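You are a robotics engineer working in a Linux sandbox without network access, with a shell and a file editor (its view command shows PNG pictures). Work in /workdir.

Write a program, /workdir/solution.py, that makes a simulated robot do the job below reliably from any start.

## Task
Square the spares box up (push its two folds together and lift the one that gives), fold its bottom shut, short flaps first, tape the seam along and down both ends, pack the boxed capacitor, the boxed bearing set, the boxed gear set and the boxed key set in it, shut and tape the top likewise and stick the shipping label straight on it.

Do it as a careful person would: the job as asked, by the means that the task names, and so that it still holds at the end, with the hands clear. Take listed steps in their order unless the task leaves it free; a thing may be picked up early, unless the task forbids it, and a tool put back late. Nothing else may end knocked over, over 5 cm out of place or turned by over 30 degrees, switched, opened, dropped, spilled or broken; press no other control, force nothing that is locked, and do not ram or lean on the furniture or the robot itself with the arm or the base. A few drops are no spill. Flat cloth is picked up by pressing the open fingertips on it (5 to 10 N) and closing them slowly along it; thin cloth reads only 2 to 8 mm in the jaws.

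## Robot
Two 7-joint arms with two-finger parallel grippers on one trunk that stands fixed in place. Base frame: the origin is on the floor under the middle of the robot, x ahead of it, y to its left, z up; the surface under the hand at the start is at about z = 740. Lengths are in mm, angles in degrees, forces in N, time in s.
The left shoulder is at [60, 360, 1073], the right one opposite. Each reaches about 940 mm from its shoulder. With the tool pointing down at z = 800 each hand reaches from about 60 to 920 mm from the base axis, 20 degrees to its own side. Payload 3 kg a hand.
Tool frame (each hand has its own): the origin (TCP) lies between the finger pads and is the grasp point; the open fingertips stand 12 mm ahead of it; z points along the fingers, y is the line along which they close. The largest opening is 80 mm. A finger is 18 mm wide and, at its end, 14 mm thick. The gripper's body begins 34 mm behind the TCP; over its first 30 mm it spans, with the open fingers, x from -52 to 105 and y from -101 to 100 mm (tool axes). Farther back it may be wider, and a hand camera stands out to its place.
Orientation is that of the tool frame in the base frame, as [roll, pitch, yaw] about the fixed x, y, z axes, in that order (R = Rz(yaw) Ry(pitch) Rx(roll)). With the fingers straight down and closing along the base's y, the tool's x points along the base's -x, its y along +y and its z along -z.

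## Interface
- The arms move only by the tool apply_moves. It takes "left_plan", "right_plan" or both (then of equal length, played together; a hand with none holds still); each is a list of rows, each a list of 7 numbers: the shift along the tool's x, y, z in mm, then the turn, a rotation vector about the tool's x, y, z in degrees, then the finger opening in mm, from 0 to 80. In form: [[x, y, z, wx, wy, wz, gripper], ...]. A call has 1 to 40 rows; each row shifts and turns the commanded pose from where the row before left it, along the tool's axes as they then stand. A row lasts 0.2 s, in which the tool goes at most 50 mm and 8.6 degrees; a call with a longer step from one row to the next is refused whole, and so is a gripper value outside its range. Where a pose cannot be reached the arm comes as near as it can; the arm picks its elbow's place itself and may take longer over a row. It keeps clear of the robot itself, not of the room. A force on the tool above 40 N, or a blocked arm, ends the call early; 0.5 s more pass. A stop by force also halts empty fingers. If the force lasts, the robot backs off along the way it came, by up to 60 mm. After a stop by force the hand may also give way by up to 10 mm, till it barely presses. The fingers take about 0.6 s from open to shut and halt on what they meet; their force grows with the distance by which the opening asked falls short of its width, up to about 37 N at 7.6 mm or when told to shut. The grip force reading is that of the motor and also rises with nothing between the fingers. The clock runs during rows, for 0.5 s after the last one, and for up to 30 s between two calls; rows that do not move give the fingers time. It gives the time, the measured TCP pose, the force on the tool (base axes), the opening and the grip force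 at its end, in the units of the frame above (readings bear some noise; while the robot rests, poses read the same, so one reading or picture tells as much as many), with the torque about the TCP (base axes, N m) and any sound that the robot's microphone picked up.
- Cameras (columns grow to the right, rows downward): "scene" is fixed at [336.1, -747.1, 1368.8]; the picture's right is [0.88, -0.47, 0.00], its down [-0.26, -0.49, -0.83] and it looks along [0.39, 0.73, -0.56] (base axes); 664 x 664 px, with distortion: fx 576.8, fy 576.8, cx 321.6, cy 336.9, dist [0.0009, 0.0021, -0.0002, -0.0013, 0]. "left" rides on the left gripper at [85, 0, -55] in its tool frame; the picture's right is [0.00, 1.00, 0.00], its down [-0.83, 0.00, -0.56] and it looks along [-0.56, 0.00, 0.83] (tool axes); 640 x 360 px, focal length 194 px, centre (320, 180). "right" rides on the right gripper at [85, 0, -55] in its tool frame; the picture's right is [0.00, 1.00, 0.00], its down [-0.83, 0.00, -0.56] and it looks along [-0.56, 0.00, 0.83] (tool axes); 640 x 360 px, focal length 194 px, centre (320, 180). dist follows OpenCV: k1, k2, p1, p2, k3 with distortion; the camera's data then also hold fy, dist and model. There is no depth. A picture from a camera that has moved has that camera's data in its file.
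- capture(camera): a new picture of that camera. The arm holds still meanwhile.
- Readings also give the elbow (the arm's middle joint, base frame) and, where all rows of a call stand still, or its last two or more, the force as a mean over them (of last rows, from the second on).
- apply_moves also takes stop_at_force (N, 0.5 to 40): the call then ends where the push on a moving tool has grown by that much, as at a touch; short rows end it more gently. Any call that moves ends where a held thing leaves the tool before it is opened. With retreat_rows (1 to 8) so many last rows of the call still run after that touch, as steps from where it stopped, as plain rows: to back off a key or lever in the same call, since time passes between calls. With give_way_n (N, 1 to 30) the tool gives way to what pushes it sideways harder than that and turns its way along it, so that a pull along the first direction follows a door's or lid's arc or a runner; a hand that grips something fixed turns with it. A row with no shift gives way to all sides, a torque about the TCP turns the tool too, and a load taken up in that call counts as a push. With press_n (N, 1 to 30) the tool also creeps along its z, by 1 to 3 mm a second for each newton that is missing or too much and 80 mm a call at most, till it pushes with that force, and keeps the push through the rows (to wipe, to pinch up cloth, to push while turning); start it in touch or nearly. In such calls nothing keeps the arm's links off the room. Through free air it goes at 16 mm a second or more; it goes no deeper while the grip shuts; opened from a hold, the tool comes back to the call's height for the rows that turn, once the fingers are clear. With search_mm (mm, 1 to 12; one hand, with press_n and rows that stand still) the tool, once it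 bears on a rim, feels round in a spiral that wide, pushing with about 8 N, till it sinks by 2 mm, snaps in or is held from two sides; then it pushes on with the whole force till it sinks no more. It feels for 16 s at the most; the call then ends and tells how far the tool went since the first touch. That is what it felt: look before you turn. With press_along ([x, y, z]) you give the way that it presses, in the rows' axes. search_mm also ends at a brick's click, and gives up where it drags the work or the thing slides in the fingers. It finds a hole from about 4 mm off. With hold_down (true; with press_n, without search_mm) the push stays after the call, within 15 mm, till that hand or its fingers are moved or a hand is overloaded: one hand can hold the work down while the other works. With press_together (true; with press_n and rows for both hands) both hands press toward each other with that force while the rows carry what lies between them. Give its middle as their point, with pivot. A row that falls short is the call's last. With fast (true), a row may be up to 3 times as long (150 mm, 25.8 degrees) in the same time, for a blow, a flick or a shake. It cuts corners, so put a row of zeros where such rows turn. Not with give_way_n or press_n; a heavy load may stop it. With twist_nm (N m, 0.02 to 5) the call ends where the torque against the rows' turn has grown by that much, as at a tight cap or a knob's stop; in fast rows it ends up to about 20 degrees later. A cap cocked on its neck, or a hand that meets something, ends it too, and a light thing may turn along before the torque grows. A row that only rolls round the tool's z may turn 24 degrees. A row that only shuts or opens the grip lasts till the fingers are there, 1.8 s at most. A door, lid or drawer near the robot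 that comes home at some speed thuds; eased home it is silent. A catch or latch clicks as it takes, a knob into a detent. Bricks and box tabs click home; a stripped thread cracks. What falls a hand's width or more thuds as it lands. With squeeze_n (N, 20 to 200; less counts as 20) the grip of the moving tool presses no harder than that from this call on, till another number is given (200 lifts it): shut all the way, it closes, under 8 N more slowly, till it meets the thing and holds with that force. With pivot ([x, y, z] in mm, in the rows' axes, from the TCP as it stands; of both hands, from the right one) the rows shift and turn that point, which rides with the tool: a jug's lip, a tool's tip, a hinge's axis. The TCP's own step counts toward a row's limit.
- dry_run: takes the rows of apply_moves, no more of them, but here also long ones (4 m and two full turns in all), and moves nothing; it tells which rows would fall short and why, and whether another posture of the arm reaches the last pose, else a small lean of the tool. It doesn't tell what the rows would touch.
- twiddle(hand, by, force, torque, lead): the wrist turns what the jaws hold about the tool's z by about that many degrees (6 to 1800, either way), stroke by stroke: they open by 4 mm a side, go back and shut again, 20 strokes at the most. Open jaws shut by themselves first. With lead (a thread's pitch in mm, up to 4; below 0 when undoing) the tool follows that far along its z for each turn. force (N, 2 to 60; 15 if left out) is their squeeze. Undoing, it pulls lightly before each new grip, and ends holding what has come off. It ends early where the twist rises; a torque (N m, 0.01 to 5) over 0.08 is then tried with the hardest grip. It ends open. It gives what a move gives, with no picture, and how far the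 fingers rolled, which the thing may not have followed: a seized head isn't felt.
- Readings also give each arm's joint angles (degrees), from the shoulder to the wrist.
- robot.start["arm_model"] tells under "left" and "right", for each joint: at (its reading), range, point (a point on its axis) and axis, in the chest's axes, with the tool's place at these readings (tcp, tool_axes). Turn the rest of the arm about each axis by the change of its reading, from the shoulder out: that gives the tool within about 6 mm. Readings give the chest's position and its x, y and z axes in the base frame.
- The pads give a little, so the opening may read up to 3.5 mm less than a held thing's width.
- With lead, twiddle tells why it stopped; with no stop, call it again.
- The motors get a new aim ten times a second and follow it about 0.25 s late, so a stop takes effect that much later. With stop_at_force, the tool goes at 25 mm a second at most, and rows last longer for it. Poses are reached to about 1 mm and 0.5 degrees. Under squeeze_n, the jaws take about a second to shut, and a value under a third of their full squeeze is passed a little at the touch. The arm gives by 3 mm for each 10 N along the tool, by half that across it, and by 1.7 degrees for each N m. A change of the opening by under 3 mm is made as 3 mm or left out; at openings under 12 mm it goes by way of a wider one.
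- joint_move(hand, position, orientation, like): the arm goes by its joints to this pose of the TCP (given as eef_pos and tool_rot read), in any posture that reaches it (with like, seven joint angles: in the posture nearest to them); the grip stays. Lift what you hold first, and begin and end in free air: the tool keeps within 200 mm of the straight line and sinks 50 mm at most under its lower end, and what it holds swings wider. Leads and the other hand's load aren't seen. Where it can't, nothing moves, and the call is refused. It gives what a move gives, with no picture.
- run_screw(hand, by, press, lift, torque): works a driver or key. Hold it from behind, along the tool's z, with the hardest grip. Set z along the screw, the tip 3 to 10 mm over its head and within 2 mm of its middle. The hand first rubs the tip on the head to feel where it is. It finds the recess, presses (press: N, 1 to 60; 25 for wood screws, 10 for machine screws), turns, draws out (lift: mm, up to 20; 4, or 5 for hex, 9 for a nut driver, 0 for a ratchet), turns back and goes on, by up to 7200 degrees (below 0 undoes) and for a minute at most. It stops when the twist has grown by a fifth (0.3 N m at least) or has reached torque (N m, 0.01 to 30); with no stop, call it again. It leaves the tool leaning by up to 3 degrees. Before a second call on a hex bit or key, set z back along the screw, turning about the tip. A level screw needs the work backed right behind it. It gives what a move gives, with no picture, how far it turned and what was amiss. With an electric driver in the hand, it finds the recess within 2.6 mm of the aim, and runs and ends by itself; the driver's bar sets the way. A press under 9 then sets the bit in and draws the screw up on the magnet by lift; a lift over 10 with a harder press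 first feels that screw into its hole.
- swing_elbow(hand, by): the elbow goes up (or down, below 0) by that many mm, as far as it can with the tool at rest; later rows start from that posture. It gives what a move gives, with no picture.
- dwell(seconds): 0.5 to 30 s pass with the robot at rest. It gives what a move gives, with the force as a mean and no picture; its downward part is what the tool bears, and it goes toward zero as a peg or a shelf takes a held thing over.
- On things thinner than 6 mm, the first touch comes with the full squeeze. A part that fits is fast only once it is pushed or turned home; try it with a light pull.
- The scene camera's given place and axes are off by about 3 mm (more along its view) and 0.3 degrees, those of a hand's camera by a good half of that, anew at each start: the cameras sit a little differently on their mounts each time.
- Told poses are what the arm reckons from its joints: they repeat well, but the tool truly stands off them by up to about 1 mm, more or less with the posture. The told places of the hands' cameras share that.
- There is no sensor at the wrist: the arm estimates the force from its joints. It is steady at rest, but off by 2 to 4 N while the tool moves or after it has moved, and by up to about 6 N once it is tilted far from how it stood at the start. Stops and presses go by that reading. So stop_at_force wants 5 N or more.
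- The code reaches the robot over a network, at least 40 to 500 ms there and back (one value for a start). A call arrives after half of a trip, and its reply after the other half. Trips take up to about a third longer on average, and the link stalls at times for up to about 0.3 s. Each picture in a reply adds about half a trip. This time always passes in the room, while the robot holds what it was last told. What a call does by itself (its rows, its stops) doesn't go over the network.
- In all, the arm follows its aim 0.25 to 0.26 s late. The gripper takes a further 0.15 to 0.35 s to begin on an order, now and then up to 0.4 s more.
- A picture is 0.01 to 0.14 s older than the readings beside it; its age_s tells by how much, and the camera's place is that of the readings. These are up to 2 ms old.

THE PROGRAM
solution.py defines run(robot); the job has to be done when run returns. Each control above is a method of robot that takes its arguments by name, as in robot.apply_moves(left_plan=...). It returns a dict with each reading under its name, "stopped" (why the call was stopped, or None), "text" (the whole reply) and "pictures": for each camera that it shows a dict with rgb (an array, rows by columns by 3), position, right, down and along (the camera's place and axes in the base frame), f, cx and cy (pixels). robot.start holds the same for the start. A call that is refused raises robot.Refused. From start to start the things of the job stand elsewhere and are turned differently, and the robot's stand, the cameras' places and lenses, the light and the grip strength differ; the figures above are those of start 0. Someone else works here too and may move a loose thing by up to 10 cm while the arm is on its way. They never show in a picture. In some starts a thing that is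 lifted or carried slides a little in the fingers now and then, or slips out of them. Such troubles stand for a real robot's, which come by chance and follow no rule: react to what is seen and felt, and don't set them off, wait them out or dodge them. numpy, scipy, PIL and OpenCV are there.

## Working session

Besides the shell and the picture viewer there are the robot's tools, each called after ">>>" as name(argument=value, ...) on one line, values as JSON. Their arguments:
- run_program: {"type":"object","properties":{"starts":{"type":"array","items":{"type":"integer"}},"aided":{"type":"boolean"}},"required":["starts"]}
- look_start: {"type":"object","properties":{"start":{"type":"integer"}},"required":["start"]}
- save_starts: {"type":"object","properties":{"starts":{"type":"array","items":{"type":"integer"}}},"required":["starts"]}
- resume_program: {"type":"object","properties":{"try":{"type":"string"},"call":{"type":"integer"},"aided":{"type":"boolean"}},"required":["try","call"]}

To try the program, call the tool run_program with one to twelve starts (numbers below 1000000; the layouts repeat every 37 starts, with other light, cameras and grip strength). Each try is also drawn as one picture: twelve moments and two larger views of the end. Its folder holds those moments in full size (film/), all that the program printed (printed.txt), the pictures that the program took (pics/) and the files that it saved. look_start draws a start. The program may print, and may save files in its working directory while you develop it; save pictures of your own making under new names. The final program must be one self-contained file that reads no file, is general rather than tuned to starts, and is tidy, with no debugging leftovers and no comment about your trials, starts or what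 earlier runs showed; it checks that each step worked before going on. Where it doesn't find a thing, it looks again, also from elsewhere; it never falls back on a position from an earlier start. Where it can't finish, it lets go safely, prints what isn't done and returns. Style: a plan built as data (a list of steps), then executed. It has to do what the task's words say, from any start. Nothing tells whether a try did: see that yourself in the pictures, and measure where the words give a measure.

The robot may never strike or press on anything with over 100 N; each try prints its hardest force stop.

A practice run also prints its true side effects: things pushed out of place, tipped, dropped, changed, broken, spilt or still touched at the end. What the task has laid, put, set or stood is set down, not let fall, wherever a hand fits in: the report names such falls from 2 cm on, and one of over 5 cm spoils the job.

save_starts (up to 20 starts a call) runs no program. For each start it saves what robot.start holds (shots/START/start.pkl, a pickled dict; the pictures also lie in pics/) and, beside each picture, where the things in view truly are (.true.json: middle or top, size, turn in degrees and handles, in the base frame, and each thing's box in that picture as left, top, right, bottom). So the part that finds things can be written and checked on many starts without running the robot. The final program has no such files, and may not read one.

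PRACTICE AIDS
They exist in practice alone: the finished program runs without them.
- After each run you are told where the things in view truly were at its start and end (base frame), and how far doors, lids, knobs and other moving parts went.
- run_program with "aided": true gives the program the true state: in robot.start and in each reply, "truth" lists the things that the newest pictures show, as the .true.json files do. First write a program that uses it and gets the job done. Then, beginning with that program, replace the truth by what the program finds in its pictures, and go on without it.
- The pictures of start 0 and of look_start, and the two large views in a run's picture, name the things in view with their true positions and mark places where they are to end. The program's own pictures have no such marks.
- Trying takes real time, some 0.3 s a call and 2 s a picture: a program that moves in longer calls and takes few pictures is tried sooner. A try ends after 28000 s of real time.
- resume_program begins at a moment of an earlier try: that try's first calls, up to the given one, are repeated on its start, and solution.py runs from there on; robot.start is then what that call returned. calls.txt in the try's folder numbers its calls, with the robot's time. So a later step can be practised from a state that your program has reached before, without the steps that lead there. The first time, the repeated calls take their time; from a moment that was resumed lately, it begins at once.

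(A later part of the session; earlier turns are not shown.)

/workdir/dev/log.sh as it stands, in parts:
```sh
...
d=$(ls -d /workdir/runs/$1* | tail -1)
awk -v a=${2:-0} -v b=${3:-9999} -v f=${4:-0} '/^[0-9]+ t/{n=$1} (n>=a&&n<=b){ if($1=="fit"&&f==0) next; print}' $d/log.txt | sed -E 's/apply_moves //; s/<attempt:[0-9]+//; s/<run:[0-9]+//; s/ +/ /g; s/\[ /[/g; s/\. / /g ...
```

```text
truly, at the end (base frame, mm): spares box middle [597.0, -254.0, 866.0], turned 15.0 degrees; spares box inside top [577.0, -180.0, 911.0], turned 15.0 degrees; boxed gear set middle [698.0, 113.0, 769.0], turned 165.0 degrees; shipping label middle [851.0, -286.0, 815.0], turned -52.0 degrees; spares box back bottom flap middle [561.0, -104.0, 955.0], turned to -0.3 degrees (shut 90.0, open 0.0); spares box front bottom flap middle [597.0, -254.0, 955.0], turned to -0.2 degrees (shut 90.0, open 0.0); spares box left bottom flap middle [506.0, -200.0, 927.0], turned to 68.5 degrees (shut 90.0, open 0.0); spares box right bottom flap middle [653.0, -159.0, 927.0], turned to 68.5 degrees (shut 90.0, open 0.0); spares box back wall middle [561.0, -105.0, 866.0], turned to 91.8 degrees (shut 90.0, open 0.0); spares box left wall middle [471.0, -208.0, 866.0], turned to 88.2 degrees (shut 90.0, open 0.0); spares box back top flap middle [561.0, -104.0, 778.0], turned to -0.9 degrees (shut 90.0, open 0.0); spares box front top flap middle [597.0, -254.0, 778.0], turned to 0.1 degrees (shut 90.0, open 0.0); spares box left top flap middle [471.0, -208.0, 782.0], turned to 0.0 degrees (shut 90.0, open 0.0); picking board middle [656.0, 168.0, 746.0], turned 173.0 degrees; red tape gun middle [693.0, -526.0, 769.0], turned -24.0 degrees
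truly, parts that move: spares box back bottom flap turns from 90 (shut) to 0 (open) degrees: 0 at the start, -7.7 to 0.5 on the way, -0.3 at the end; spares box right bottom flap turns from 90 (shut) to 0 (open) degrees: -0 at the start, -1.4 to 114.7 on the way, 68.5 at the end; spares box back wall turns from 90 (shut) to 0 (open) degrees: 178 at the start, 45 to 178 on the way, 91.8 at the end; spares box right wall turns from 90 (shut) to 0 (open) degrees: 2 at the start, 2 to 135 on the way, 88.2 at the end; spares box front bottom flap turns from 90 (shut) to 0 (open) degrees: 0 at the start, -0.4 to 0.4 on the way, -0.2 at the end; spares box left bottom flap turns from 90 (shut) to 0 (open) degrees: 0 at the start, -2.4 to 114.8 on the way, 68.5 at the end; spares box back top flap turns from 90 (shut) to 0 (open) degrees: 0 at the start, -0.9 to 0.3 on the way, -0.9 at the end; spares box right top flap turns from 90 (shut) to 0 (open) degrees: -0 at the start, -0 to -0 on the way, -0 at the end
turn the box lengthwise: the left and the right hand stopped (out of reach)
   refused joint_move it found no way there; nothing moved
fold the first long bottom flap: the left hand stopped (out of reach)
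   refused joint_move it found no way there; nothing moved
fold the first long bottom flap: the left hand stopped (out of reach)
   refused joint_move it found no way there; nothing moved
fold the first long bottom flap: the left hand stopped (out of reach)
FAILED 6@78 fold the first t298

start 78: the program ran to its end; ended at 1128 s after 483 calls; force stops 0; side effects: none; picture: runs/082_start78/film.png
truly, at the start (base frame, mm): spares box middle [537.0, 21.0, 742.0], turned -87.0 degrees; boxed capacitor middle [654.0, 286.0, 767.0], turned 37.0 degrees; spares box inside top [492.0, 19.0, 818.0], turned -87.0 degrees; boxed bearing set middle [736.0, 347.0, 766.0], turned 42.0 degrees; boxed gear set middle [589.0, 368.0, 769.0], turned 32.0 degrees; boxed key set middle [665.0, 437.0, 765.0], turned 48.0 degrees; shipping label middle [817.0, -301.0, 815.0], turned -72.0 degrees; spares box back top flap middle [633.0, -124.0, 751.0], turned to 0.0 degrees (shut 90.0, open 0.0); spares box right top flap middle [631.0, -159.0, 744.0], turned to -0.0 degrees (shut 90.0, open 0.0); spares box back wall middle [545.0, -128.0, 751.0], turned to 178.0 degrees (shut 90.0, open 0.0); spares box right wall middle [547.0, -164.0, 744.0], turned to 2.0 degrees (shut 90.0, open 0.0); picking board middle [658.0, 360.0, 746.0], turned 39.0 degrees; spares box front top flap middle [626.0, 26.0, 742.0], turned to 0.0 degrees (shut 90.0, open 0.0); spares box left top flap middle [620.0, 61.0, 748.0], turned to 0.0 degrees (shut 90.0, open 0.0); spares box back bottom flap middle [456.0, -133.0, 751.0], turned to 0.0 degrees (shut 90.0, open 0.0); spares box right bottom flap middle [462.0, -168.0, 744.0], turned to -0.0 degrees (shut 90.0, open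 0.0)
truly, at the end (base frame, mm): spares box middle [594.0, -28.0, 792.0], turned -178.0 degrees; shipping label middle [589.0, 16.0, 845.0], turned -87.0 degrees; spares box front top flap middle [592.0, 11.0, 843.0], turned to 90.3 degrees (shut 90.0, open 0.0); spares box back top flap middle [589.0, 88.0, 843.0], turned to 90.2 degrees (shut 90.0, open 0.0); spares box right top flap middle [517.0, 46.0, 839.0], turned to 90.0 degrees (shut 90.0, open 0.0); spares box left top flap middle [664.0, 52.0, 839.0], turned to 90.0 degrees (shut 90.0, open 0.0); spares box back wall middle [587.0, 126.0, 792.0], turned to 90.3 degrees (shut 90.0, open 0.0); spares box right wall middle [479.0, 45.0, 792.0], turned to 89.7 degrees (shut 90.0, open 0.0); picking board middle [658.0, 360.0, 746.0], turned 40.0 degrees
truly, parts that move: spares box back top flap turns from 90 (shut) to 0 (open) degrees: 0 at the start, -61.1 to 90.3 on the way, 90.2 at the end; spares box right top flap turns from 90 (shut) to 0 (open) degrees: -0 at the start, -1.5 to 113.8 on the way, 90 at the end; spares box back wall turns from 90 (shut) to 0 (open) degrees: 178 at the start, 45.6 to 178 on the way, 90.3 at the end; spares box right wall turns from 90 (shut) to 0 (open) degrees: 2 at the start, 2 to 134.4 on the way, 89.7 at the end; spares box front top flap turns from 90 (shut) to 0 (open) degrees: 0 at the start, -61.4 to 90.3 on the way, 90.3 at the end; spares box left top flap turns from 90 (shut) to 0 (open) degrees: 0 at the start, 0 to 115.9 on the way, 90 at the end; spares box back bottom flap turns from 90 (shut) to 0 (open) degrees: 0 at the start, -9.1 to 90.3 on the way, 90 at the end; spares box right bottom flap turns from 90 (shut) to 0 (open) degrees: -0 at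 the start, -0.9 to 114.6 on the way, 89.7 at the end
pack the gear set: the left hand stopped (stopped in row 8 (left hand): the held thing left the tool; the commanded pose is now the measured one)
end 24@462 stick the labe t1128

start 83: the program ran to its end; ended at 1093 s after 467 calls; force stops 0; side effects: boxed key set was let fall 2 cm into its place; picture: runs/082_start83/film.png
truly, at the start (base frame, mm): spares box middle [630.0, -75.0, 742.0], turned -87.0 degrees; boxed capacitor middle [834.0, 227.0, 767.0], turned 135.0 degrees; spares box inside top [585.0, -78.0, 818.0], turned -87.0 degrees; boxed bearing set middle [761.0, 299.0, 766.0], turned 141.0 degrees; boxed gear set middle [762.0, 150.0, 769.0], turned 131.0 degrees; boxed key set middle [683.0, 214.0, 765.0], turned 147.0 degrees; shipping label middle [853.0, -293.0, 815.0], turned -75.0 degrees; spares box back bottom flap middle [549.0, -230.0, 751.0], turned to 0.0 degrees (shut 90.0, open 0.0); spares box back wall middle [638.0, -225.0, 751.0], turned to 178.0 degrees (shut 90.0, open 0.0); spares box right bottom flap middle [555.0, -265.0, 744.0], turned to -0.0 degrees (shut 90.0, open 0.0); spares box right wall middle [640.0, -260.0, 744.0], turned to 2.0 degrees (shut 90.0, open 0.0); spares box back top flap middle [727.0, -220.0, 751.0], turned to 0.0 degrees (shut 90.0, open 0.0); spares box right top flap middle [725.0, -255.0, 744.0], turned to -0.0 degrees (shut 90.0, open 0.0); spares box front bottom flap middle [541.0, -80.0, 742.0], turned to 0.0 degrees (shut 90.0, open 0.0); spares box left bottom flap middle [543.0, -45.0, 748.0], turned to 0.0 degrees (shut 90.0, open 0.0); red tape gun middle [629.0, -474.0, 769.0], turned 3.0 degrees
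truly, at the end (base frame, mm): spares box middle [576.0, -131.0, 792.0], turned 171.0 degrees; shipping label middle [582.0, -88.0, 845.0], turned -100.0 degrees; spares box back top flap middle [591.0, -17.0, 843.0], turned to 90.1 degrees (shut 90.0, open 0.0); spares box front top flap middle [582.0, -94.0, 843.0], turned to 90.2 degrees (shut 90.0, open 0.0); spares box right top flap middle [514.0, -43.0, 839.0], turned to 89.8 degrees (shut 90.0, open 0.0); spares box left top flap middle [659.0, -68.0, 839.0], turned to 89.8 degrees (shut 90.0, open 0.0); spares box back wall middle [597.0, 21.0, 792.0], turned to 91.3 degrees (shut 90.0, open 0.0); spares box right wall middle [476.0, -37.0, 792.0], turned to 88.7 degrees (shut 90.0, open 0.0); spares box left wall middle [697.0, -73.0, 792.0], turned to 88.7 degrees (shut 90.0, open 0.0); spares box front bottom flap middle [582.0, -94.0, 742.0], turned to 90.0 degrees (shut 90.0, open 0.0); picking board middle [760.0, 219.0, 746.0], turned 138.0 degrees
truly, parts that move: spares box back bottom flap turns from 90 (shut) to 0 (open) degrees: 0 at the start, -7.3 to 90.2 on the way, 90 at the end; spares box back wall turns from 90 (shut) to 0 (open) degrees: 178 at the start, 46.1 to 178 on the way, 91.3 at the end; spares box right bottom flap turns from 90 (shut) to 0 (open) degrees: -0 at the start, -2.6 to 114.5 on the way, 89.7 at the end; spares box right wall turns from 90 (shut) to 0 (open) degrees: 2 at the start, 2 to 133.9 on the way, 88.7 at the end; spares box back top flap turns from 90 (shut) to 0 (open) degrees: 0 at the start, -60.7 to 90.1 on the way, 90.1 at the end; spares box right top flap turns from 90 (shut) to 0 (open) degrees: -0 at the start, -1.3 to 114.6 on the way, 89.8 at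 the end; spares box front bottom flap turns from 90 (shut) to 0 (open) degrees: 0 at the start, -0.4 to 90.3 on the way, 90 at the end; spares box left bottom flap turns from 90 (shut) to 0 (open) degrees: 0 at the start, -0.6 to 114.9 on the way, 89.7 at the end
end 24@446 stick the labe t1092

start 75: the program ran to its end; ended at 1176 s after 527 calls; force stops 0; side effects: none; picture: runs/082_start75/film.png
truly, at the start (base frame, mm): spares box middle [675.0, 30.0, 742.0], turned -90.0 degrees; boxed capacitor middle [818.0, 405.0, 767.0], turned -174.0 degrees; spares box inside top [630.0, 30.0, 818.0], turned -90.0 degrees; boxed bearing set middle [716.0, 395.0, 766.0], turned -169.0 degrees; boxed gear set middle [832.0, 301.0, 769.0], turned -179.0 degrees; boxed key set middle [732.0, 281.0, 765.0], turned -162.0 degrees; shipping label middle [899.0, -195.0, 815.0], turned -90.0 degrees; spares box back wall middle [675.0, -120.0, 751.0], turned to 178.0 degrees (shut 90.0, open 0.0); spares box back bottom flap middle [586.0, -120.0, 751.0], turned to 0.0 degrees (shut 90.0, open 0.0); red tape gun middle [686.0, -339.0, 769.0], turned 0.0 degrees; spares box back top flap middle [764.0, -120.0, 751.0], turned to 0.0 degrees (shut 90.0, open 0.0); label feeder middle [925.0, -195.0, 777.0], turned -90.0 degrees; spares box front bottom flap middle [586.0, 30.0, 742.0], turned to 0.0 degrees (shut 90.0, open 0.0); spares box front top flap middle [764.0, 30.0, 742.0], turned to 0.0 degrees (shut 90.0, open 0.0); spares box left wall middle [675.0, 65.0, 748.0], turned to 2.0 degrees (shut 90.0, open 0.0); spares box left bottom flap middle [590.0, 65.0, 748.0], turned to 0.0 degrees (shut 90.0, open 0.0)
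truly, at the end (base frame, mm): spares box middle [607.0, -15.0, 792.0], turned 178.0 degrees; shipping label middle [606.0, 32.0, 845.0], turned -92.0 degrees; spares box front top flap middle [609.0, 23.0, 843.0], turned to 90.2 degrees (shut 90.0, open 0.0); spares box back top flap middle [606.0, 101.0, 843.0], turned to 90.2 degrees (shut 90.0, open 0.0); spares box right top flap middle [534.0, 67.0, 839.0], turned to 89.9 degrees (shut 90.0, open 0.0); spares box left top flap middle [681.0, 57.0, 839.0], turned to 89.9 degrees (shut 90.0, open 0.0); spares box back wall middle [608.0, 139.0, 792.0], turned to 92.5 degrees (shut 90.0, open 0.0); spares box right wall middle [496.0, 67.0, 792.0], turned to 87.5 degrees (shut 90.0, open 0.0); spares box left wall middle [719.0, 57.0, 792.0], turned to 87.5 degrees (shut 90.0, open 0.0); spares box back bottom flap middle [606.0, 101.0, 742.0], turned to 90.0 degrees (shut 90.0, open 0.0); picking board middle [777.0, 343.0, 746.0], turned -171.0 degrees
truly, parts that move: spares box back wall turns from 90 (shut) to 0 (open) degrees: 178 at the start, 47.6 to 178 on the way, 92.5 at the end; spares box back bottom flap turns from 90 (shut) to 0 (open) degrees: 0 at the start, -9.2 to 90.3 on the way, 90 at the end; spares box back top flap turns from 90 (shut) to 0 (open) degrees: 0 at the start, -60.9 to 90.3 on the way, 90.2 at the end; spares box front bottom flap turns from 90 (shut) to 0 (open) degrees: 0 at the start, -0.3 to 90.3 on the way, 90 at the end; spares box front top flap turns from 90 (shut) to 0 (open) degrees: 0 at the start, -61.1 to 90.3 on the way, 90.2 at the end; spares box left wall turns from 90 (shut) to 0 (open) degrees: 2 at the start, 2 to 132.4 on the way, 87.5 at the end; spares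 box left bottom flap turns from 90 (shut) to 0 (open) degrees: 0 at the start, -4.3 to 114.8 on the way, 89.7 at the end; spares box left top flap turns from 90 (shut) to 0 (open) degrees: 0 at the start, 0 to 116.8 on the way, 89.9 at the end
tape the bottom: the right hand stopped (stopped in row 6 (right hand): the held thing left the tool; the commanded pose is now the measured one)
tape the top: the right hand stopped (stopped in row 8 (right hand): the held thing left the tool; the commanded pose is now the measured one)
end 24@506 stick the labe t1176

start 76: the program ran to its end; ended at 1205 s after 449 calls; force stops 0; side effects: none; picture: runs/082_start76/film.png
truly, at the start (base frame, mm): spares box middle [658.0, -131.0, 742.0], turned -93.0 degrees; boxed capacitor middle [580.0, 218.0, 767.0], turned -47.0 degrees; spares box inside top [613.0, -128.0, 818.0], turned -93.0 degrees; boxed bearing set middle [649.0, 143.0, 766.0], turned -42.0 degrees; boxed gear set middle [655.0, 292.0, 769.0], turned -52.0 degrees; boxed key set middle [731.0, 223.0, 765.0], turned -36.0 degrees; shipping label middle [886.0, -375.0, 815.0], turned -103.0 degrees; spares box back bottom flap middle [562.0, -276.0, 751.0], turned to 0.0 degrees (shut 90.0, open 0.0); picking board middle [654.0, 222.0, 746.0], turned -45.0 degrees; spares box back wall middle [651.0, -280.0, 751.0], turned to 178.0 degrees (shut 90.0, open 0.0); spares box right bottom flap middle [564.0, -311.0, 744.0], turned to -0.0 degrees (shut 90.0, open 0.0); spares box right wall middle [649.0, -316.0, 744.0], turned to 2.0 degrees (shut 90.0, open 0.0); spares box front bottom flap middle [569.0, -126.0, 742.0], turned to 0.0 degrees (shut 90.0, open 0.0); spares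 box left bottom flap middle [575.0, -91.0, 748.0], turned to 0.0 degrees (shut 90.0, open 0.0); spares box back top flap middle [740.0, -284.0, 751.0], turned to 0.0 degrees (shut 90.0, open 0.0); spares box left wall middle [660.0, -95.0, 748.0], turned to 2.0 degrees (shut 90.0, open 0.0)
truly, at the end (base frame, mm): spares box middle [599.0, -148.0, 792.0], turned 178.0 degrees; shipping label middle [601.0, -103.0, 845.0], turned -93.0 degrees; spares box back top flap middle [602.0, -33.0, 843.0], turned to 90.2 degrees (shut 90.0, open 0.0); spares box front top flap middle [600.0, -110.0, 843.0], turned to 90.3 degrees (shut 90.0, open 0.0); spares box right top flap middle [528.0, -69.0, 839.0], turned to 90.0 degrees (shut 90.0, open 0.0); spares box left top flap middle [675.0, -74.0, 839.0], turned to 90.0 degrees (shut 90.0, open 0.0); spares box back wall middle [603.0, 5.0, 792.0], turned to 90.3 degrees (shut 90.0, open 0.0); spares box right wall middle [489.0, -68.0, 792.0], turned to 89.7 degrees (shut 90.0, open 0.0); spares box left wall middle [713.0, -75.0, 792.0], turned to 89.7 degrees (shut 90.0, open 0.0); picking board middle [654.0, 222.0, 746.0], turned -45.0 degrees
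truly, parts that move: spares box back bottom flap turns from 90 (shut) to 0 (open) degrees: 0 at the start, -8.7 to 90.3 on the way, 90 at the end; spares box back wall turns from 90 (shut) to 0 (open) degrees: 178 at the start, 46.7 to 178 on the way, 90.3 at the end; spares box right bottom flap turns from 90 (shut) to 0 (open) degrees: -0 at the start, -3.3 to 114.7 on the way, 89.7 at the end; spares box right wall turns from 90 (shut) to 0 (open) degrees: 2 at the start, 2 to 133.3 on the way, 89.7 at the end; spares box front bottom flap turns from 90 (shut) to 0 (open) degrees: 0 at the start, 0 to 90.3 on the way, 90 at the end; spares box left bottom flap turns from 90 (shut) to 0 (open) degrees: 0 at the start, -0.4 to 114.5 on the way, 89.7 at the end; spares box back top flap turns from 90 (shut) to 0 (open) degrees: 0 at the start, -60.9 to 90.3 on the way, 90.2 at the end; spares box left wall turns from 90 (shut) to 0 (open) degrees: 2 at the start, 2 to 133.3 on the way, 89.7 at the end
end 24@428 stick the labe t1203

start 77: the program ran to its end; ended at 1275 s after 581 calls; force stops 0; side effects: none; picture: runs/082_start77/film.png
truly, at the start (base frame, mm): spares box middle [630.0, -22.0, 742.0], turned -76.0 degrees; boxed capacitor middle [620.0, 260.0, 767.0], turned -27.0 degrees; spares box inside top [586.0, -33.0, 818.0], turned -76.0 degrees; boxed bearing set middle [711.0, 214.0, 766.0], turned -22.0 degrees; boxed gear set middle [665.0, 355.0, 769.0], turned -32.0 degrees; boxed key set middle [760.0, 318.0, 765.0], turned -15.0 degrees; shipping label middle [811.0, -331.0, 815.0], turned -53.0 degrees; picking board middle [688.0, 290.0, 746.0], turned -24.0 degrees; spares box back bottom flap middle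 [580.0, -189.0, 751.0], turned to 0.0 degrees (shut 90.0, open 0.0); spares box right bottom flap middle [593.0, -222.0, 744.0], turned to -0.0 degrees (shut 90.0, open 0.0); spares box back wall middle [666.0, -168.0, 751.0], turned to 178.0 degrees (shut 90.0, open 0.0); spares box right wall middle [675.0, -202.0, 744.0], turned to 2.0 degrees (shut 90.0, open 0.0); spares box front bottom flap middle [544.0, -44.0, 742.0], turned to 0.0 degrees (shut 90.0, open 0.0); spares box back top flap middle [752.0, -146.0, 751.0], turned to 0.0 degrees (shut 90.0, open 0.0); spares box right top flap middle [757.0, -181.0, 744.0], turned to -0.0 degrees (shut 90.0, open 0.0); spares box left bottom flap middle [539.0, -9.0, 748.0], turned to 0.0 degrees (shut 90.0, open 0.0)
truly, at the end (base frame, mm): spares box middle [593.0, -90.0, 792.0], turned -176.0 degrees; shipping label middle [588.0, -46.0, 845.0], turned -86.0 degrees; spares box front top flap middle [591.0, -52.0, 843.0], turned to 90.3 degrees (shut 90.0, open 0.0); spares box back top flap middle [583.0, 25.0, 843.0], turned to 90.2 degrees (shut 90.0, open 0.0); spares box right top flap middle [513.0, -18.0, 839.0], turned to 90.0 degrees (shut 90.0, open 0.0); spares box left top flap middle [660.0, -9.0, 839.0], turned to 90.0 degrees (shut 90.0, open 0.0); spares box back wall middle [580.0, 63.0, 792.0], turned to 91.0 degrees (shut 90.0, open 0.0); spares box right wall middle [475.0, -22.0, 792.0], turned to 89.0 degrees (shut 90.0, open 0.0); spares box left wall middle [698.0, -6.0, 792.0], turned to 89.0 degrees (shut 90.0, open 0.0); spares box front bottom flap middle [591.0, -52.0, 742.0], turned to 90.0 degrees (shut 90.0, open 0.0); picking board middle [688.0, 290.0, 746.0], turned -24.0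 degrees
truly, parts that move: spares box back bottom flap turns from 90 (shut) to 0 (open) degrees: 0 at the start, -8.7 to 90.3 on the way, 90 at the end; spares box right bottom flap turns from 90 (shut) to 0 (open) degrees: -0 at the start, -2.3 to 114.9 on the way, 89.7 at the end; spares box back wall turns from 90 (shut) to 0 (open) degrees: 178 at the start, 45 to 178 on the way, 91 at the end; spares box right wall turns from 90 (shut) to 0 (open) degrees: 2 at the start, 2 to 135 on the way, 89 at the end; spares box front bottom flap turns from 90 (shut) to 0 (open) degrees: 0 at the start, -0.9 to 90.3 on the way, 90 at the end; spares box back top flap turns from 90 (shut) to 0 (open) degrees: 0 at the start, -61 to 90.3 on the way, 90.2 at the end; spares box right top flap turns from 90 (shut) to 0 (open) degrees: -0 at the start, -1.3 to 115.1 on the way, 90 at the end; spares box left bottom flap turns from 90 (shut) to 0 (open) degrees: 0 at the start, 0 to 114.5 on the way, 89.7 at the end
pack the gear set: the hand missed the gear set
tape the top: the right hand stopped (stopped in row 8 (right hand): the held thing left the tool; the commanded pose is now the measured one)
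tape the top: the right hand stopped (stopped in row 7 (right hand): the held thing left the tool; the commanded pose is now the measured one)
tape the top: the right hand stopped (out of reach)
   refused joint_move it found no way there; nothing moved
end 24@559 stick the labe t1275

start 79: the program ran to its end; ended at 1201 s after 483 calls; force stops 0; side effects: none; picture: runs/082_start79/film.png
truly, at the start (base frame, mm): spares box middle [550.0, -41.0, 742.0], turned -116.0 degrees; boxed capacitor middle [643.0, 406.0, 767.0], turned -102.0 degrees; spares box inside top [510.0, -21.0, 818.0], turned -116.0 degrees; boxed bearing set middle [622.0, 306.0, 766.0], turned -96.0 degrees; boxed gear set middle [747.0, 388.0, 769.0], turned -107.0 degrees; boxed key set middle [735.0, 286.0, 765.0], turned -90.0 degrees; shipping label middle [736.0, -181.0, 815.0], turned -103.0 degrees; spares box back wall middle [483.0, -175.0, 751.0], turned to 178.0 degrees (shut 90.0, open 0.0); picking board middle [690.0, 348.0, 746.0], turned -99.0 degrees; spares box back top flap middle [563.0, -215.0, 751.0], turned to 0.0 degrees (shut 90.0, open 0.0); spares box left wall middle [566.0, -9.0, 748.0], turned to 2.0 degrees (shut 90.0, open 0.0); spares box front top flap middle [630.0, -80.0, 742.0], turned to 0.0 degrees (shut 90.0, open 0.0); spares box left top flap middle [642.0, -47.0, 748.0], turned to 0.0 degrees (shut 90.0, open 0.0); spares box right wall middle [468.0, -207.0, 744.0], turned to 2.0 degrees (shut 90.0, open 0.0); spares box right top flap middle [544.0, -244.0, 744.0], turned to -0.0 degrees (shut 90.0, open 0.0); spares box back bottom flap middle [404.0, -136.0, 751.0], turned to 0.0 degrees (shut 90.0, open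 0.0)
truly, at the end (base frame, mm): spares box middle [579.0, 33.0, 792.0], turned 174.0 degrees; shipping label middle [581.0, 78.0, 845.0], turned -96.0 degrees; spares box front top flap middle [583.0, 71.0, 843.0], turned to 90.3 degrees (shut 90.0, open 0.0); spares box back top flap middle [590.0, 148.0, 843.0], turned to 90.3 degrees (shut 90.0, open 0.0); spares box right top flap middle [513.0, 116.0, 839.0], turned to 90.0 degrees (shut 90.0, open 0.0); spares box left top flap middle [660.0, 102.0, 839.0], turned to 90.0 degrees (shut 90.0, open 0.0); spares box back wall middle [594.0, 186.0, 792.0], turned to 90.2 degrees (shut 90.0, open 0.0); spares box right wall middle [475.0, 120.0, 792.0], turned to 89.8 degrees (shut 90.0, open 0.0); spares box left wall middle [698.0, 98.0, 792.0], turned to 89.8 degrees (shut 90.0, open 0.0); spares box front bottom flap middle [583.0, 71.0, 742.0], turned to 90.0 degrees (shut 90.0, open 0.0); picking board middle [690.0, 348.0, 746.0], turned -99.0 degrees; label feeder middle [761.0, -187.0, 777.0], turned -103.0 degrees
truly, parts that move: spares box back wall turns from 90 (shut) to 0 (open) degrees: 178 at the start, 45 to 178 on the way, 90.2 at the end; spares box back top flap turns from 90 (shut) to 0 (open) degrees: 0 at the start, -60.8 to 90.3 on the way, 90.3 at the end; spares box left wall turns from 90 (shut) to 0 (open) degrees: 2 at the start, 2 to 135 on the way, 89.8 at the end; spares box front top flap turns from 90 (shut) to 0 (open) degrees: 0 at the start, -61.1 to 90.3 on the way, 90.3 at the end; spares box left top flap turns from 90 (shut) to 0 (open) degrees: 0 at the start, 0 to 114.5 on the way, 90 at the end; spares box right wall turns from 90 (shut) to 0 (open) degrees: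 2 at the start, 2 to 135 on the way, 89.8 at the end; spares box right top flap turns from 90 (shut) to 0 (open) degrees: -0 at the start, -0.7 to 115.4 on the way, 90 at the end; spares box back bottom flap turns from 90 (shut) to 0 (open) degrees: 0 at the start, -9.5 to 90.3 on the way, 90 at the end
pack the key set: the hand missed the key set
end 24@462 stick the labe t1200

start 88: the program ran to its end; ended at 1167 s after 461 calls; force stops 1, the hardest at 40 N; side effects: none; picture: runs/082_start88/film.png
truly, at the start (base frame, mm): spares box middle [733.0, -152.0, 742.0], turned -98.0 degrees; boxed capacitor middle [764.0, 121.0, 767.0], turned -31.0 degrees; spares box inside top [689.0, -145.0, 818.0], turned -98.0 degrees; boxed bearing set middle [851.0, 69.0, 766.0], turned -26.0 degrees; boxed gear set middle [815.0, 213.0, 769.0], turned -36.0 degrees; boxed key set middle [908.0, 169.0, 765.0], turned -19.0 degrees; shipping label middle [889.0, -390.0, 815.0], turned -90.0 degrees; spares box back bottom flap middle [623.0, -287.0, 751.0], turned to 0.0 degrees (shut 90.0, open 0.0); spares box right bottom flap middle [622.0, -322.0, 744.0], turned to -0.0 degrees (shut 90.0, open 0.0); spares box front bottom flap middle [645.0, -139.0, 742.0], turned to 0.0 degrees (shut 90.0, open 0.0); spares box left bottom flap middle [654.0, -104.0, 748.0], turned to 0.0 degrees (shut 90.0, open 0.0); spares box back wall middle [711.0, -300.0, 751.0], turned to 178.0 degrees (shut 90.0, open 0.0); picking board middle [834.0, 146.0, 746.0], turned -28.0 degrees; spares box right wall middle [706.0, -335.0, 744.0], turned to 2.0 degrees (shut 90.0, open 0.0); spares box left wall middle [738.0, -117.0, 748.0], turned to 2.0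 degrees (shut 90.0, open 0.0); spares box back top flap middle [799.0, -313.0, 751.0], turned to 0.0 degrees (shut 90.0, open 0.0)
truly, at the end (base frame, mm): spares box middle [623.0, -172.0, 792.0], turned 175.0 degrees; shipping label middle [628.0, -126.0, 845.0], turned -96.0 degrees; spares box front top flap middle [627.0, -134.0, 843.0], turned to 90.1 degrees (shut 90.0, open 0.0); spares box back top flap middle [634.0, -57.0, 843.0], turned to 90.1 degrees (shut 90.0, open 0.0); spares box right top flap middle [557.0, -88.0, 839.0], turned to 89.8 degrees (shut 90.0, open 0.0); spares box left top flap middle [704.0, -102.0, 839.0], turned to 89.8 degrees (shut 90.0, open 0.0); spares box back wall middle [638.0, -19.0, 792.0], turned to 90.2 degrees (shut 90.0, open 0.0); spares box right wall middle [519.0, -84.0, 792.0], turned to 89.8 degrees (shut 90.0, open 0.0); spares box left wall middle [742.0, -106.0, 792.0], turned to 89.8 degrees (shut 90.0, open 0.0); spares box front bottom flap middle [627.0, -134.0, 742.0], turned to 90.0 degrees (shut 90.0, open 0.0); picking board middle [834.0, 146.0, 746.0], turned -28.0 degrees; red tape gun middle [678.0, -498.0, 769.0], turned 4.0 degrees
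truly, parts that move: spares box back bottom flap turns from 90 (shut) to 0 (open) degrees: 0 at the start, -9.5 to 90.3 on the way, 90 at the end; spares box right bottom flap turns from 90 (shut) to 0 (open) degrees: -0 at the start, -0.1 to 114.7 on the way, 89.7 at the end; spares box front bottom flap turns from 90 (shut) to 0 (open) degrees: 0 at the start, -0.6 to 90.3 on the way, 90 at the end; spares box left bottom flap turns from 90 (shut) to 0 (open) degrees: 0 at the start, -2.2 to 114.4 on the way, 89.7 at the end; spares box back wall turns from 90 (shut) to 0 (open) degrees: 178 at the start, 46 to 178 on the way, 90.2 at the end; spares box right wall turns from 90 (shut) to 0 (open) degrees: 2 at the start, 2 to 134 on the way, 89.8 at the end; spares box left wall turns from 90 (shut) to 0 (open) degrees: 2 at the start, 2 to 134 on the way, 89.8 at the end; spares box back top flap turns from 90 (shut) to 0 (open) degrees: 0 at the start, -60.9 to 90.1 on the way, 90.1 at the end
end 24@440 stick the labe t1166

start 91: the program ran to its end; ended at 861 s after 375 calls; force stops 0; side effects: none; picture: runs/082_start91/film.png
truly, at the start (base frame, mm): spares box middle [726.0, -21.0, 742.0], turned -84.0 degrees; boxed capacitor middle [707.0, 300.0, 767.0], turned -79.0 degrees; spares box inside top [682.0, -25.0, 818.0], turned -84.0 degrees; boxed bearing set middle [725.0, 200.0, 766.0], turned -74.0 degrees; boxed gear set middle [809.0, 323.0, 769.0], turned -84.0 degrees; boxed key set middle [838.0, 224.0, 765.0], turned -68.0 degrees; shipping label middle [949.0, -295.0, 815.0], turned -90.0 degrees; spares box back bottom flap middle [653.0, -179.0, 751.0], turned to 0.0 degrees (shut 90.0, open 0.0);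 spares box back wall middle [742.0, -170.0, 751.0], turned to 178.0 degrees (shut 90.0, open 0.0); spares box front bottom flap middle [638.0, -30.0, 742.0], turned to 0.0 degrees (shut 90.0, open 0.0); spares box left bottom flap middle [638.0, 6.0, 748.0], turned to 0.0 degrees (shut 90.0, open 0.0); red tape gun middle [736.0, -439.0, 769.0], turned 0.0 degrees; spares box back top flap middle [830.0, -160.0, 751.0], turned to 0.0 degrees (shut 90.0, open 0.0); spares box left wall middle [722.0, 14.0, 748.0], turned to 2.0 degrees (shut 90.0, open 0.0); spares box front top flap middle [814.0, -11.0, 742.0], turned to 0.0 degrees (shut 90.0, open 0.0); spares box left top flap middle [807.0, 23.0, 748.0], turned to 0.0 degrees (shut 90.0, open 0.0)
truly, at the end (base frame, mm): spares box middle [553.0, -120.0, 792.0], turned 90.0 degrees; boxed capacitor middle [666.0, -144.0, 761.0], turned 1.0 degrees; boxed bearing set middle [597.0, -145.0, 760.0], turned -178.0 degrees; boxed gear set middle [670.0, -90.0, 763.0], turned -1.0 degrees; boxed key set middle [593.0, -93.0, 759.0], turned -179.0 degrees; shipping label middle [949.0, -295.0, 815.0], turned -90.0 degrees; spares box right top flap middle [629.0, -43.0, 853.0], turned to 68.2 degrees (shut 90.0, open 0.0); spares box left top flap middle [630.0, -196.0, 853.0], turned to 69.1 degrees (shut 90.0, open 0.0); spares box front top flap middle [545.0, -120.0, 881.0], turned to -10.9 degrees (shut 90.0, open 0.0); spares box back top flap middle [713.0, -119.0, 881.0], turned to -10.7 degrees (shut 90.0, open 0.0); spares box left wall middle [630.0, -231.0, 792.0], turned to 89.8 degrees (shut 90.0, open 0.0); spares box right wall middle [629.0, -8.0, 792.0], turned to 89.8 degrees (shut 90.0, open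 0.0); spares box back wall middle [706.0, -119.0, 792.0], turned to 90.2 degrees (shut 90.0, open 0.0); spares box left bottom flap middle [630.0, -193.0, 745.0], turned to 89.7 degrees (shut 90.0, open 0.0); spares box right bottom flap middle [629.0, -46.0, 745.0], turned to 89.7 degrees (shut 90.0, open 0.0); spares box front bottom flap middle [591.0, -120.0, 742.0], turned to 90.1 degrees (shut 90.0, open 0.0)
truly, parts that move: spares box back bottom flap turns from 90 (shut) to 0 (open) degrees: 0 at the start, -9.2 to 90.3 on the way, 90.1 at the end; spares box back wall turns from 90 (shut) to 0 (open) degrees: 178 at the start, 46.5 to 178 on the way, 90.2 at the end; spares box front bottom flap turns from 90 (shut) to 0 (open) degrees: 0 at the start, -0.4 to 90.3 on the way, 90.1 at the end; spares box left bottom flap turns from 90 (shut) to 0 (open) degrees: 0 at the start, -1.6 to 114.9 on the way, 89.7 at the end; spares box back top flap turns from 90 (shut) to 0 (open) degrees: 0 at the start, -60.4 to 3.3 on the way, -10.7 at the end; spares box left wall turns from 90 (shut) to 0 (open) degrees: 2 at the start, 2 to 133.5 on the way, 89.8 at the end; spares box front top flap turns from 90 (shut) to 0 (open) degrees: 0 at the start, -60.2 to 6.5 on the way, -10.9 at the end; spares box left top flap turns from 90 (shut) to 0 (open) degrees: 0 at the start, 0 to 115.6 on the way, 69.1 at the end
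pack the bearing set: the hand met the bearing set instead of taking it
turn the box lengthwise: the left hand stopped (out of reach)
turn the box lengthwise: the left hand stopped (out of reach)
turn the box lengthwise: the left hand stopped (out of reach)
FAILED 18@338 turn the box l t861

start 105: the program ran to its end; ended at 825 s after 360 calls; force stops 0; side effects: none; picture: runs/082_start105/film.png
truly, at the start (base frame, mm): spares box middle [725.0, -170.0, 742.0], turned -90.0 degrees; boxed capacitor middle [841.0, 145.0, 767.0], turned 93.0 degrees; spares box inside top [680.0, -170.0, 818.0], turned -90.0 degrees; boxed bearing set middle [837.0, 247.0, 766.0], turned 98.0 degrees; boxed gear set middle [737.0, 137.0, 769.0], turned 88.0 degrees; boxed key set middle [722.0, 238.0, 765.0], turned 104.0 degrees; shipping label middle [949.0, -395.0, 815.0], turned -90.0 degrees; spares box back bottom flap middle [636.0, -320.0, 751.0], turned to 0.0 degrees (shut 90.0, open 0.0); spares box right bottom flap middle [640.0, -355.0, 744.0], turned to -0.0 degrees (shut 90.0, open 0.0); spares box back wall middle [725.0, -320.0, 751.0], turned to 178.0 degrees (shut 90.0, open 0.0); spares box right wall middle [725.0, -355.0, 744.0], turned to 2.0 degrees (shut 90.0, open 0.0); spares box front bottom flap middle [636.0, -170.0, 742.0], turned to 0.0 degrees (shut 90.0, open 0.0); red tape gun middle [736.0, -539.0, 769.0], turned 0.0 degrees; spares box right top flap middle [810.0, -355.0, 744.0], turned to -0.0 degrees (shut 90.0, open 0.0); spares box back top flap middle [814.0, -320.0, 751.0], turned to 0.0 degrees (shut 90.0, open 0.0); spares box left bottom flap middle [640.0, -135.0, 748.0], turned to 0.0 degrees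 (shut 90.0, open 0.0)
truly, at the end (base frame, mm): spares box middle [541.0, -169.0, 792.0], turned 90.0 degrees; boxed capacitor middle [653.0, -190.0, 761.0], turned -180.0 degrees; boxed bearing set middle [587.0, -192.0, 760.0], turned 1.0 degrees; boxed gear set middle [654.0, -138.0, 763.0], turned 179.0 degrees; boxed key set middle [583.0, -140.0, 759.0], turned 1.0 degrees; shipping label middle [949.0, -395.0, 815.0], turned -90.0 degrees; spares box left top flap middle [616.0, -243.0, 853.0], turned to 68.2 degrees (shut 90.0, open 0.0); spares box right top flap middle [620.0, -90.0, 853.0], turned to 68.4 degrees (shut 90.0, open 0.0); spares box front top flap middle [534.0, -169.0, 881.0], turned to -10.4 degrees (shut 90.0, open 0.0); spares box back top flap middle [702.0, -164.0, 881.0], turned to -11.1 degrees (shut 90.0, open 0.0); spares box right wall middle [619.0, -55.0, 792.0], turned to 87.5 degrees (shut 90.0, open 0.0); spares box left wall middle [617.0, -279.0, 792.0], turned to 87.5 degrees (shut 90.0, open 0.0); spares box back wall middle [694.0, -164.0, 792.0], turned to 92.5 degrees (shut 90.0, open 0.0); spares box left bottom flap middle [616.0, -240.0, 745.0], turned to 89.7 degrees (shut 90.0, open 0.0); spares box right bottom flap middle [620.0, -93.0, 745.0], turned to 89.7 degrees (shut 90.0, open 0.0); spares box front bottom flap middle [579.0, -170.0, 742.0], turned to 90.0 degrees (shut 90.0, open 0.0)
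truly, parts that move: spares box back bottom flap turns from 90 (shut) to 0 (open) degrees: 0 at the start, -9.5 to 90.2 on the way, 90 at the end; spares box right bottom flap turns from 90 (shut) to 0 (open) degrees: -0 at the start, -1.4 to 114.5 on the way, 89.7 at the end; spares box back wall turns from 90 (shut) to 0 (open) degrees: 178 at the start, 46.7 to 178 on the way, 92.5 at the end; spares box right wall turns from 90 (shut) to 0 (open) degrees: 2 at the start, 2 to 133.3 on the way, 87.5 at the end; spares box front bottom flap turns from 90 (shut) to 0 (open) degrees: 0 at the start, -0.3 to 90.3 on the way, 90 at the end; spares box right top flap turns from 90 (shut) to 0 (open) degrees: -0 at the start, -1.5 to 114.8 on the way, 68.4 at the end; spares box back top flap turns from 90 (shut) to 0 (open) degrees: 0 at the start, -61.4 to 3.7 on the way, -11.1 at the end; spares box left bottom flap turns from 90 (shut) to 0 (open) degrees: 0 at the start, -2.2 to 114.4 on the way, 89.7 at the end
pack the key set: the hand missed the key set
turn the box lengthwise: the left hand stopped (out of reach)
turn the box lengthwise: the left hand stopped (out of reach)
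turn the box lengthwise: the left hand stopped (out of reach)
FAILED 18@322 turn the box l t824
```

```bash
cd /workdir
for s in 87 92 95 91 105 77; do echo "--- $s"; grep -B1 "out of reach" runs/082_start$s/log.txt | sed -E 's/apply_moves //; s/F\[[^]]*\] //g; s/ +/ /g' | cut -c1-330 | head -9; done; grep -h STOP runs/082_start88/log.txt | grep "passed its" | cut -c1-250
```

```text
--- 87
63 t163.8 slide_box:1312<turn_box:1322<outcome:2043 | l [ 451.4 -124.8 987.6] w3.0 | r [ 640.2 -255.9 988.1] w3.0
 >> left hand out of reach, approached as far as the arm can: row 17 (row 17: the arm would meet the other arm; short by 7.0 mm and 3.0 degrees)
--
80 t202.0 cross:777<travel:799<peer:818 | l [ 441.8 -142. 1031.4] w43.6 | r [ 646.8 -247.8 1060.3] w44.2
 >> left hand out of reach, approached as far as the arm can: row 1 (row 1: the arm would meet the other arm; short by 27.0 mm and 0.0 degrees)
--- 92
61 t142.2 slide_box:1312<turn_box:1322<outcome:2043 | l [ 447.2 -122.4 987.7] w2.9 | r [ 646.5 -232.6 987.6] w2.9
 >> left hand out of reach, approached as far as the arm can: row 18 (row 18: the arm would meet the other arm; short by 7.0 mm and 3.0 degrees)
--
65 t147.2 rise:761<get_clear:2034<outcome:2048 | l [ 446. -122.7 1017.9] w44.3 | r [ 646.6 -232.4 987.7] w44.3
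 >> left hand out of reach, approached as far as the arm can: row 1 (row 1: the arm would meet the other arm; short by 42.0 mm and 0.0 degrees)
--
76 t176.7 cross:777<travel:807<fold_right_flap:1424 | l [ 568.6 -217.1 1037.8] w79.9 | r [ 483.6 -301.7 1086.8] w50.0
 >> right hand out of reach, approached as far as the arm can: row 9 (row 9: the arm would meet the other arm; short by 10.0 mm and 4.0 degrees)
--
--- 95
63 t174.7 slide_box:1312<turn_box:1322<outcome:2043 | l [ 476.2 -121.6 987.4] w3.2 | r [ 677.9 -232.7 986.7] w3.6
 >> left hand out of reach, approached as far as the arm can: row 18 (row 18: the arm would meet the other arm; short by 7.0 mm and 3.0 degrees)
--
67 t181.5 rise:761<get_clear:2034<outcome:2048 | l [ 475.7 -122.1 1027.7] w44.3 | r [ 678.1 -232.7 986.7] w43.6
 >> left hand out of reach, approached as far as the arm can: row 1 (row 1: the arm would meet the other arm; short by 32.0 mm and 0.0 degrees)
--
70 t185.2 cross:777<travel:799<peer:818 | l [ 476.1 -122.6 1031.9] w44.3 | r [ 677.7 -232.7 1059.7] w43.6
 >> left hand out of reach, approached as far as the arm can: row 1 (row 1: the arm would meet the other arm; short by 28.0 mm and 0.0 degrees)
71 t186.5 travel:803<peer:818<views_of:937 | l [ 476.1 -122.5 1031.7] w44.3 | r [ 677.7 -232.8 1059.7] w43.6
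--- 91
339 t785.7 cross:777<travel:799<travel_both:810 | l [717.6 -30.8 971.2] w50.0 | r [ 533.5 -204.8 956.9] w49.7
 >> left hand out of reach, approached as far as the arm can: row 7 (row 7: the arm is stretched; short by 17.0 mm and 0.0 degrees)
--
343 t796.1 cross:777<travel:807<travel_both:810 | l [718.2 -31.3 968.2] w50.0 | r [ 471. -439.2 1099.9] w79.7
 >> left hand out of reach, approached as far as the arm can: row 13 (row 13: the arm is stretched; short by 14.0 mm and 0.0 degrees)
--
345 t798.2 get_clear:2033<outcome:2048<attempt:2054 | l [718.1 -30.4 974.7] w50.0 | r [ 471. -439.2 1099.9] w79.7
 >> left hand out of reach, approached as far as the arm can: row 1 (row 1: the arm is stretched; short by 8.0 mm and 0.0 degrees)
--
--- 105
324 t746.8 cross:777<travel:799<travel_both:810 | l [695.7 -65.6 989.3] w49.6 | r [ 520.9 -256.2 957.5] w49.9
 >> left hand out of reach, approached as far as the arm can: row 7 (row 7: the arm is stretched; short by 39.0 mm and 0.0 degrees)
--
328 t757.0 cross:777<travel:807<travel_both:810 | l [695.5 -65.8 988.3] w49.6 | r [ 469.1 -439.6 1100.1] w80.0
 >> left hand out of reach, approached as far as the arm can: row 14 (row 14: the arm is stretched; short by 38.0 mm and 0.0 degrees)
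--
330 t759.2 get_clear:2033<outcome:2048<attempt:2054 | l [694.7 -64.8 995.6] w49.6 | r [ 469. -439.4 1100.2] w80.0
 >> left hand out of reach, approached as far as the arm can: row 1 (row 1: the arm is stretched; short by 9.0 mm and 0.0 degrees)
--
--- 77
419 t951.9 put_back:923<carry_back:928<right_gun:1582 | l [ 469.9 339.5 1099.6] w80.0 | r [ 650. -592.7 845.4] w58.0
 >> right hand out of reach, approached as far as the arm can: row 3 (row 3: the arm is stretched; short by 11.0 mm and 0.0 degrees)
--
421 t953.8 get_clear:2033<outcome:2048<attempt:2054 | l [ 469.8 339.7 1099.6] w80.0 | r [ 650.1 -593.2 844.4] w58.2
 >> right hand out of reach, approached as far as the arm can: row 1 (row 1: the arm is stretched; short by 14.0 mm and 0.0 degrees)
20 t43.9 apply_moves follow:1193<open_box:1206<outcome:2043 | l [586.7  20.2 823.8] F[ 0.4  1.8 -1. ] w0.0 | r [ 582.1 -359.6  759.7] F[ 0.2 -4.5 -2.3] w9.7 STOP stopped in row 4 (right hand): the force on the tool passed its limit at 40 N (the readi
```

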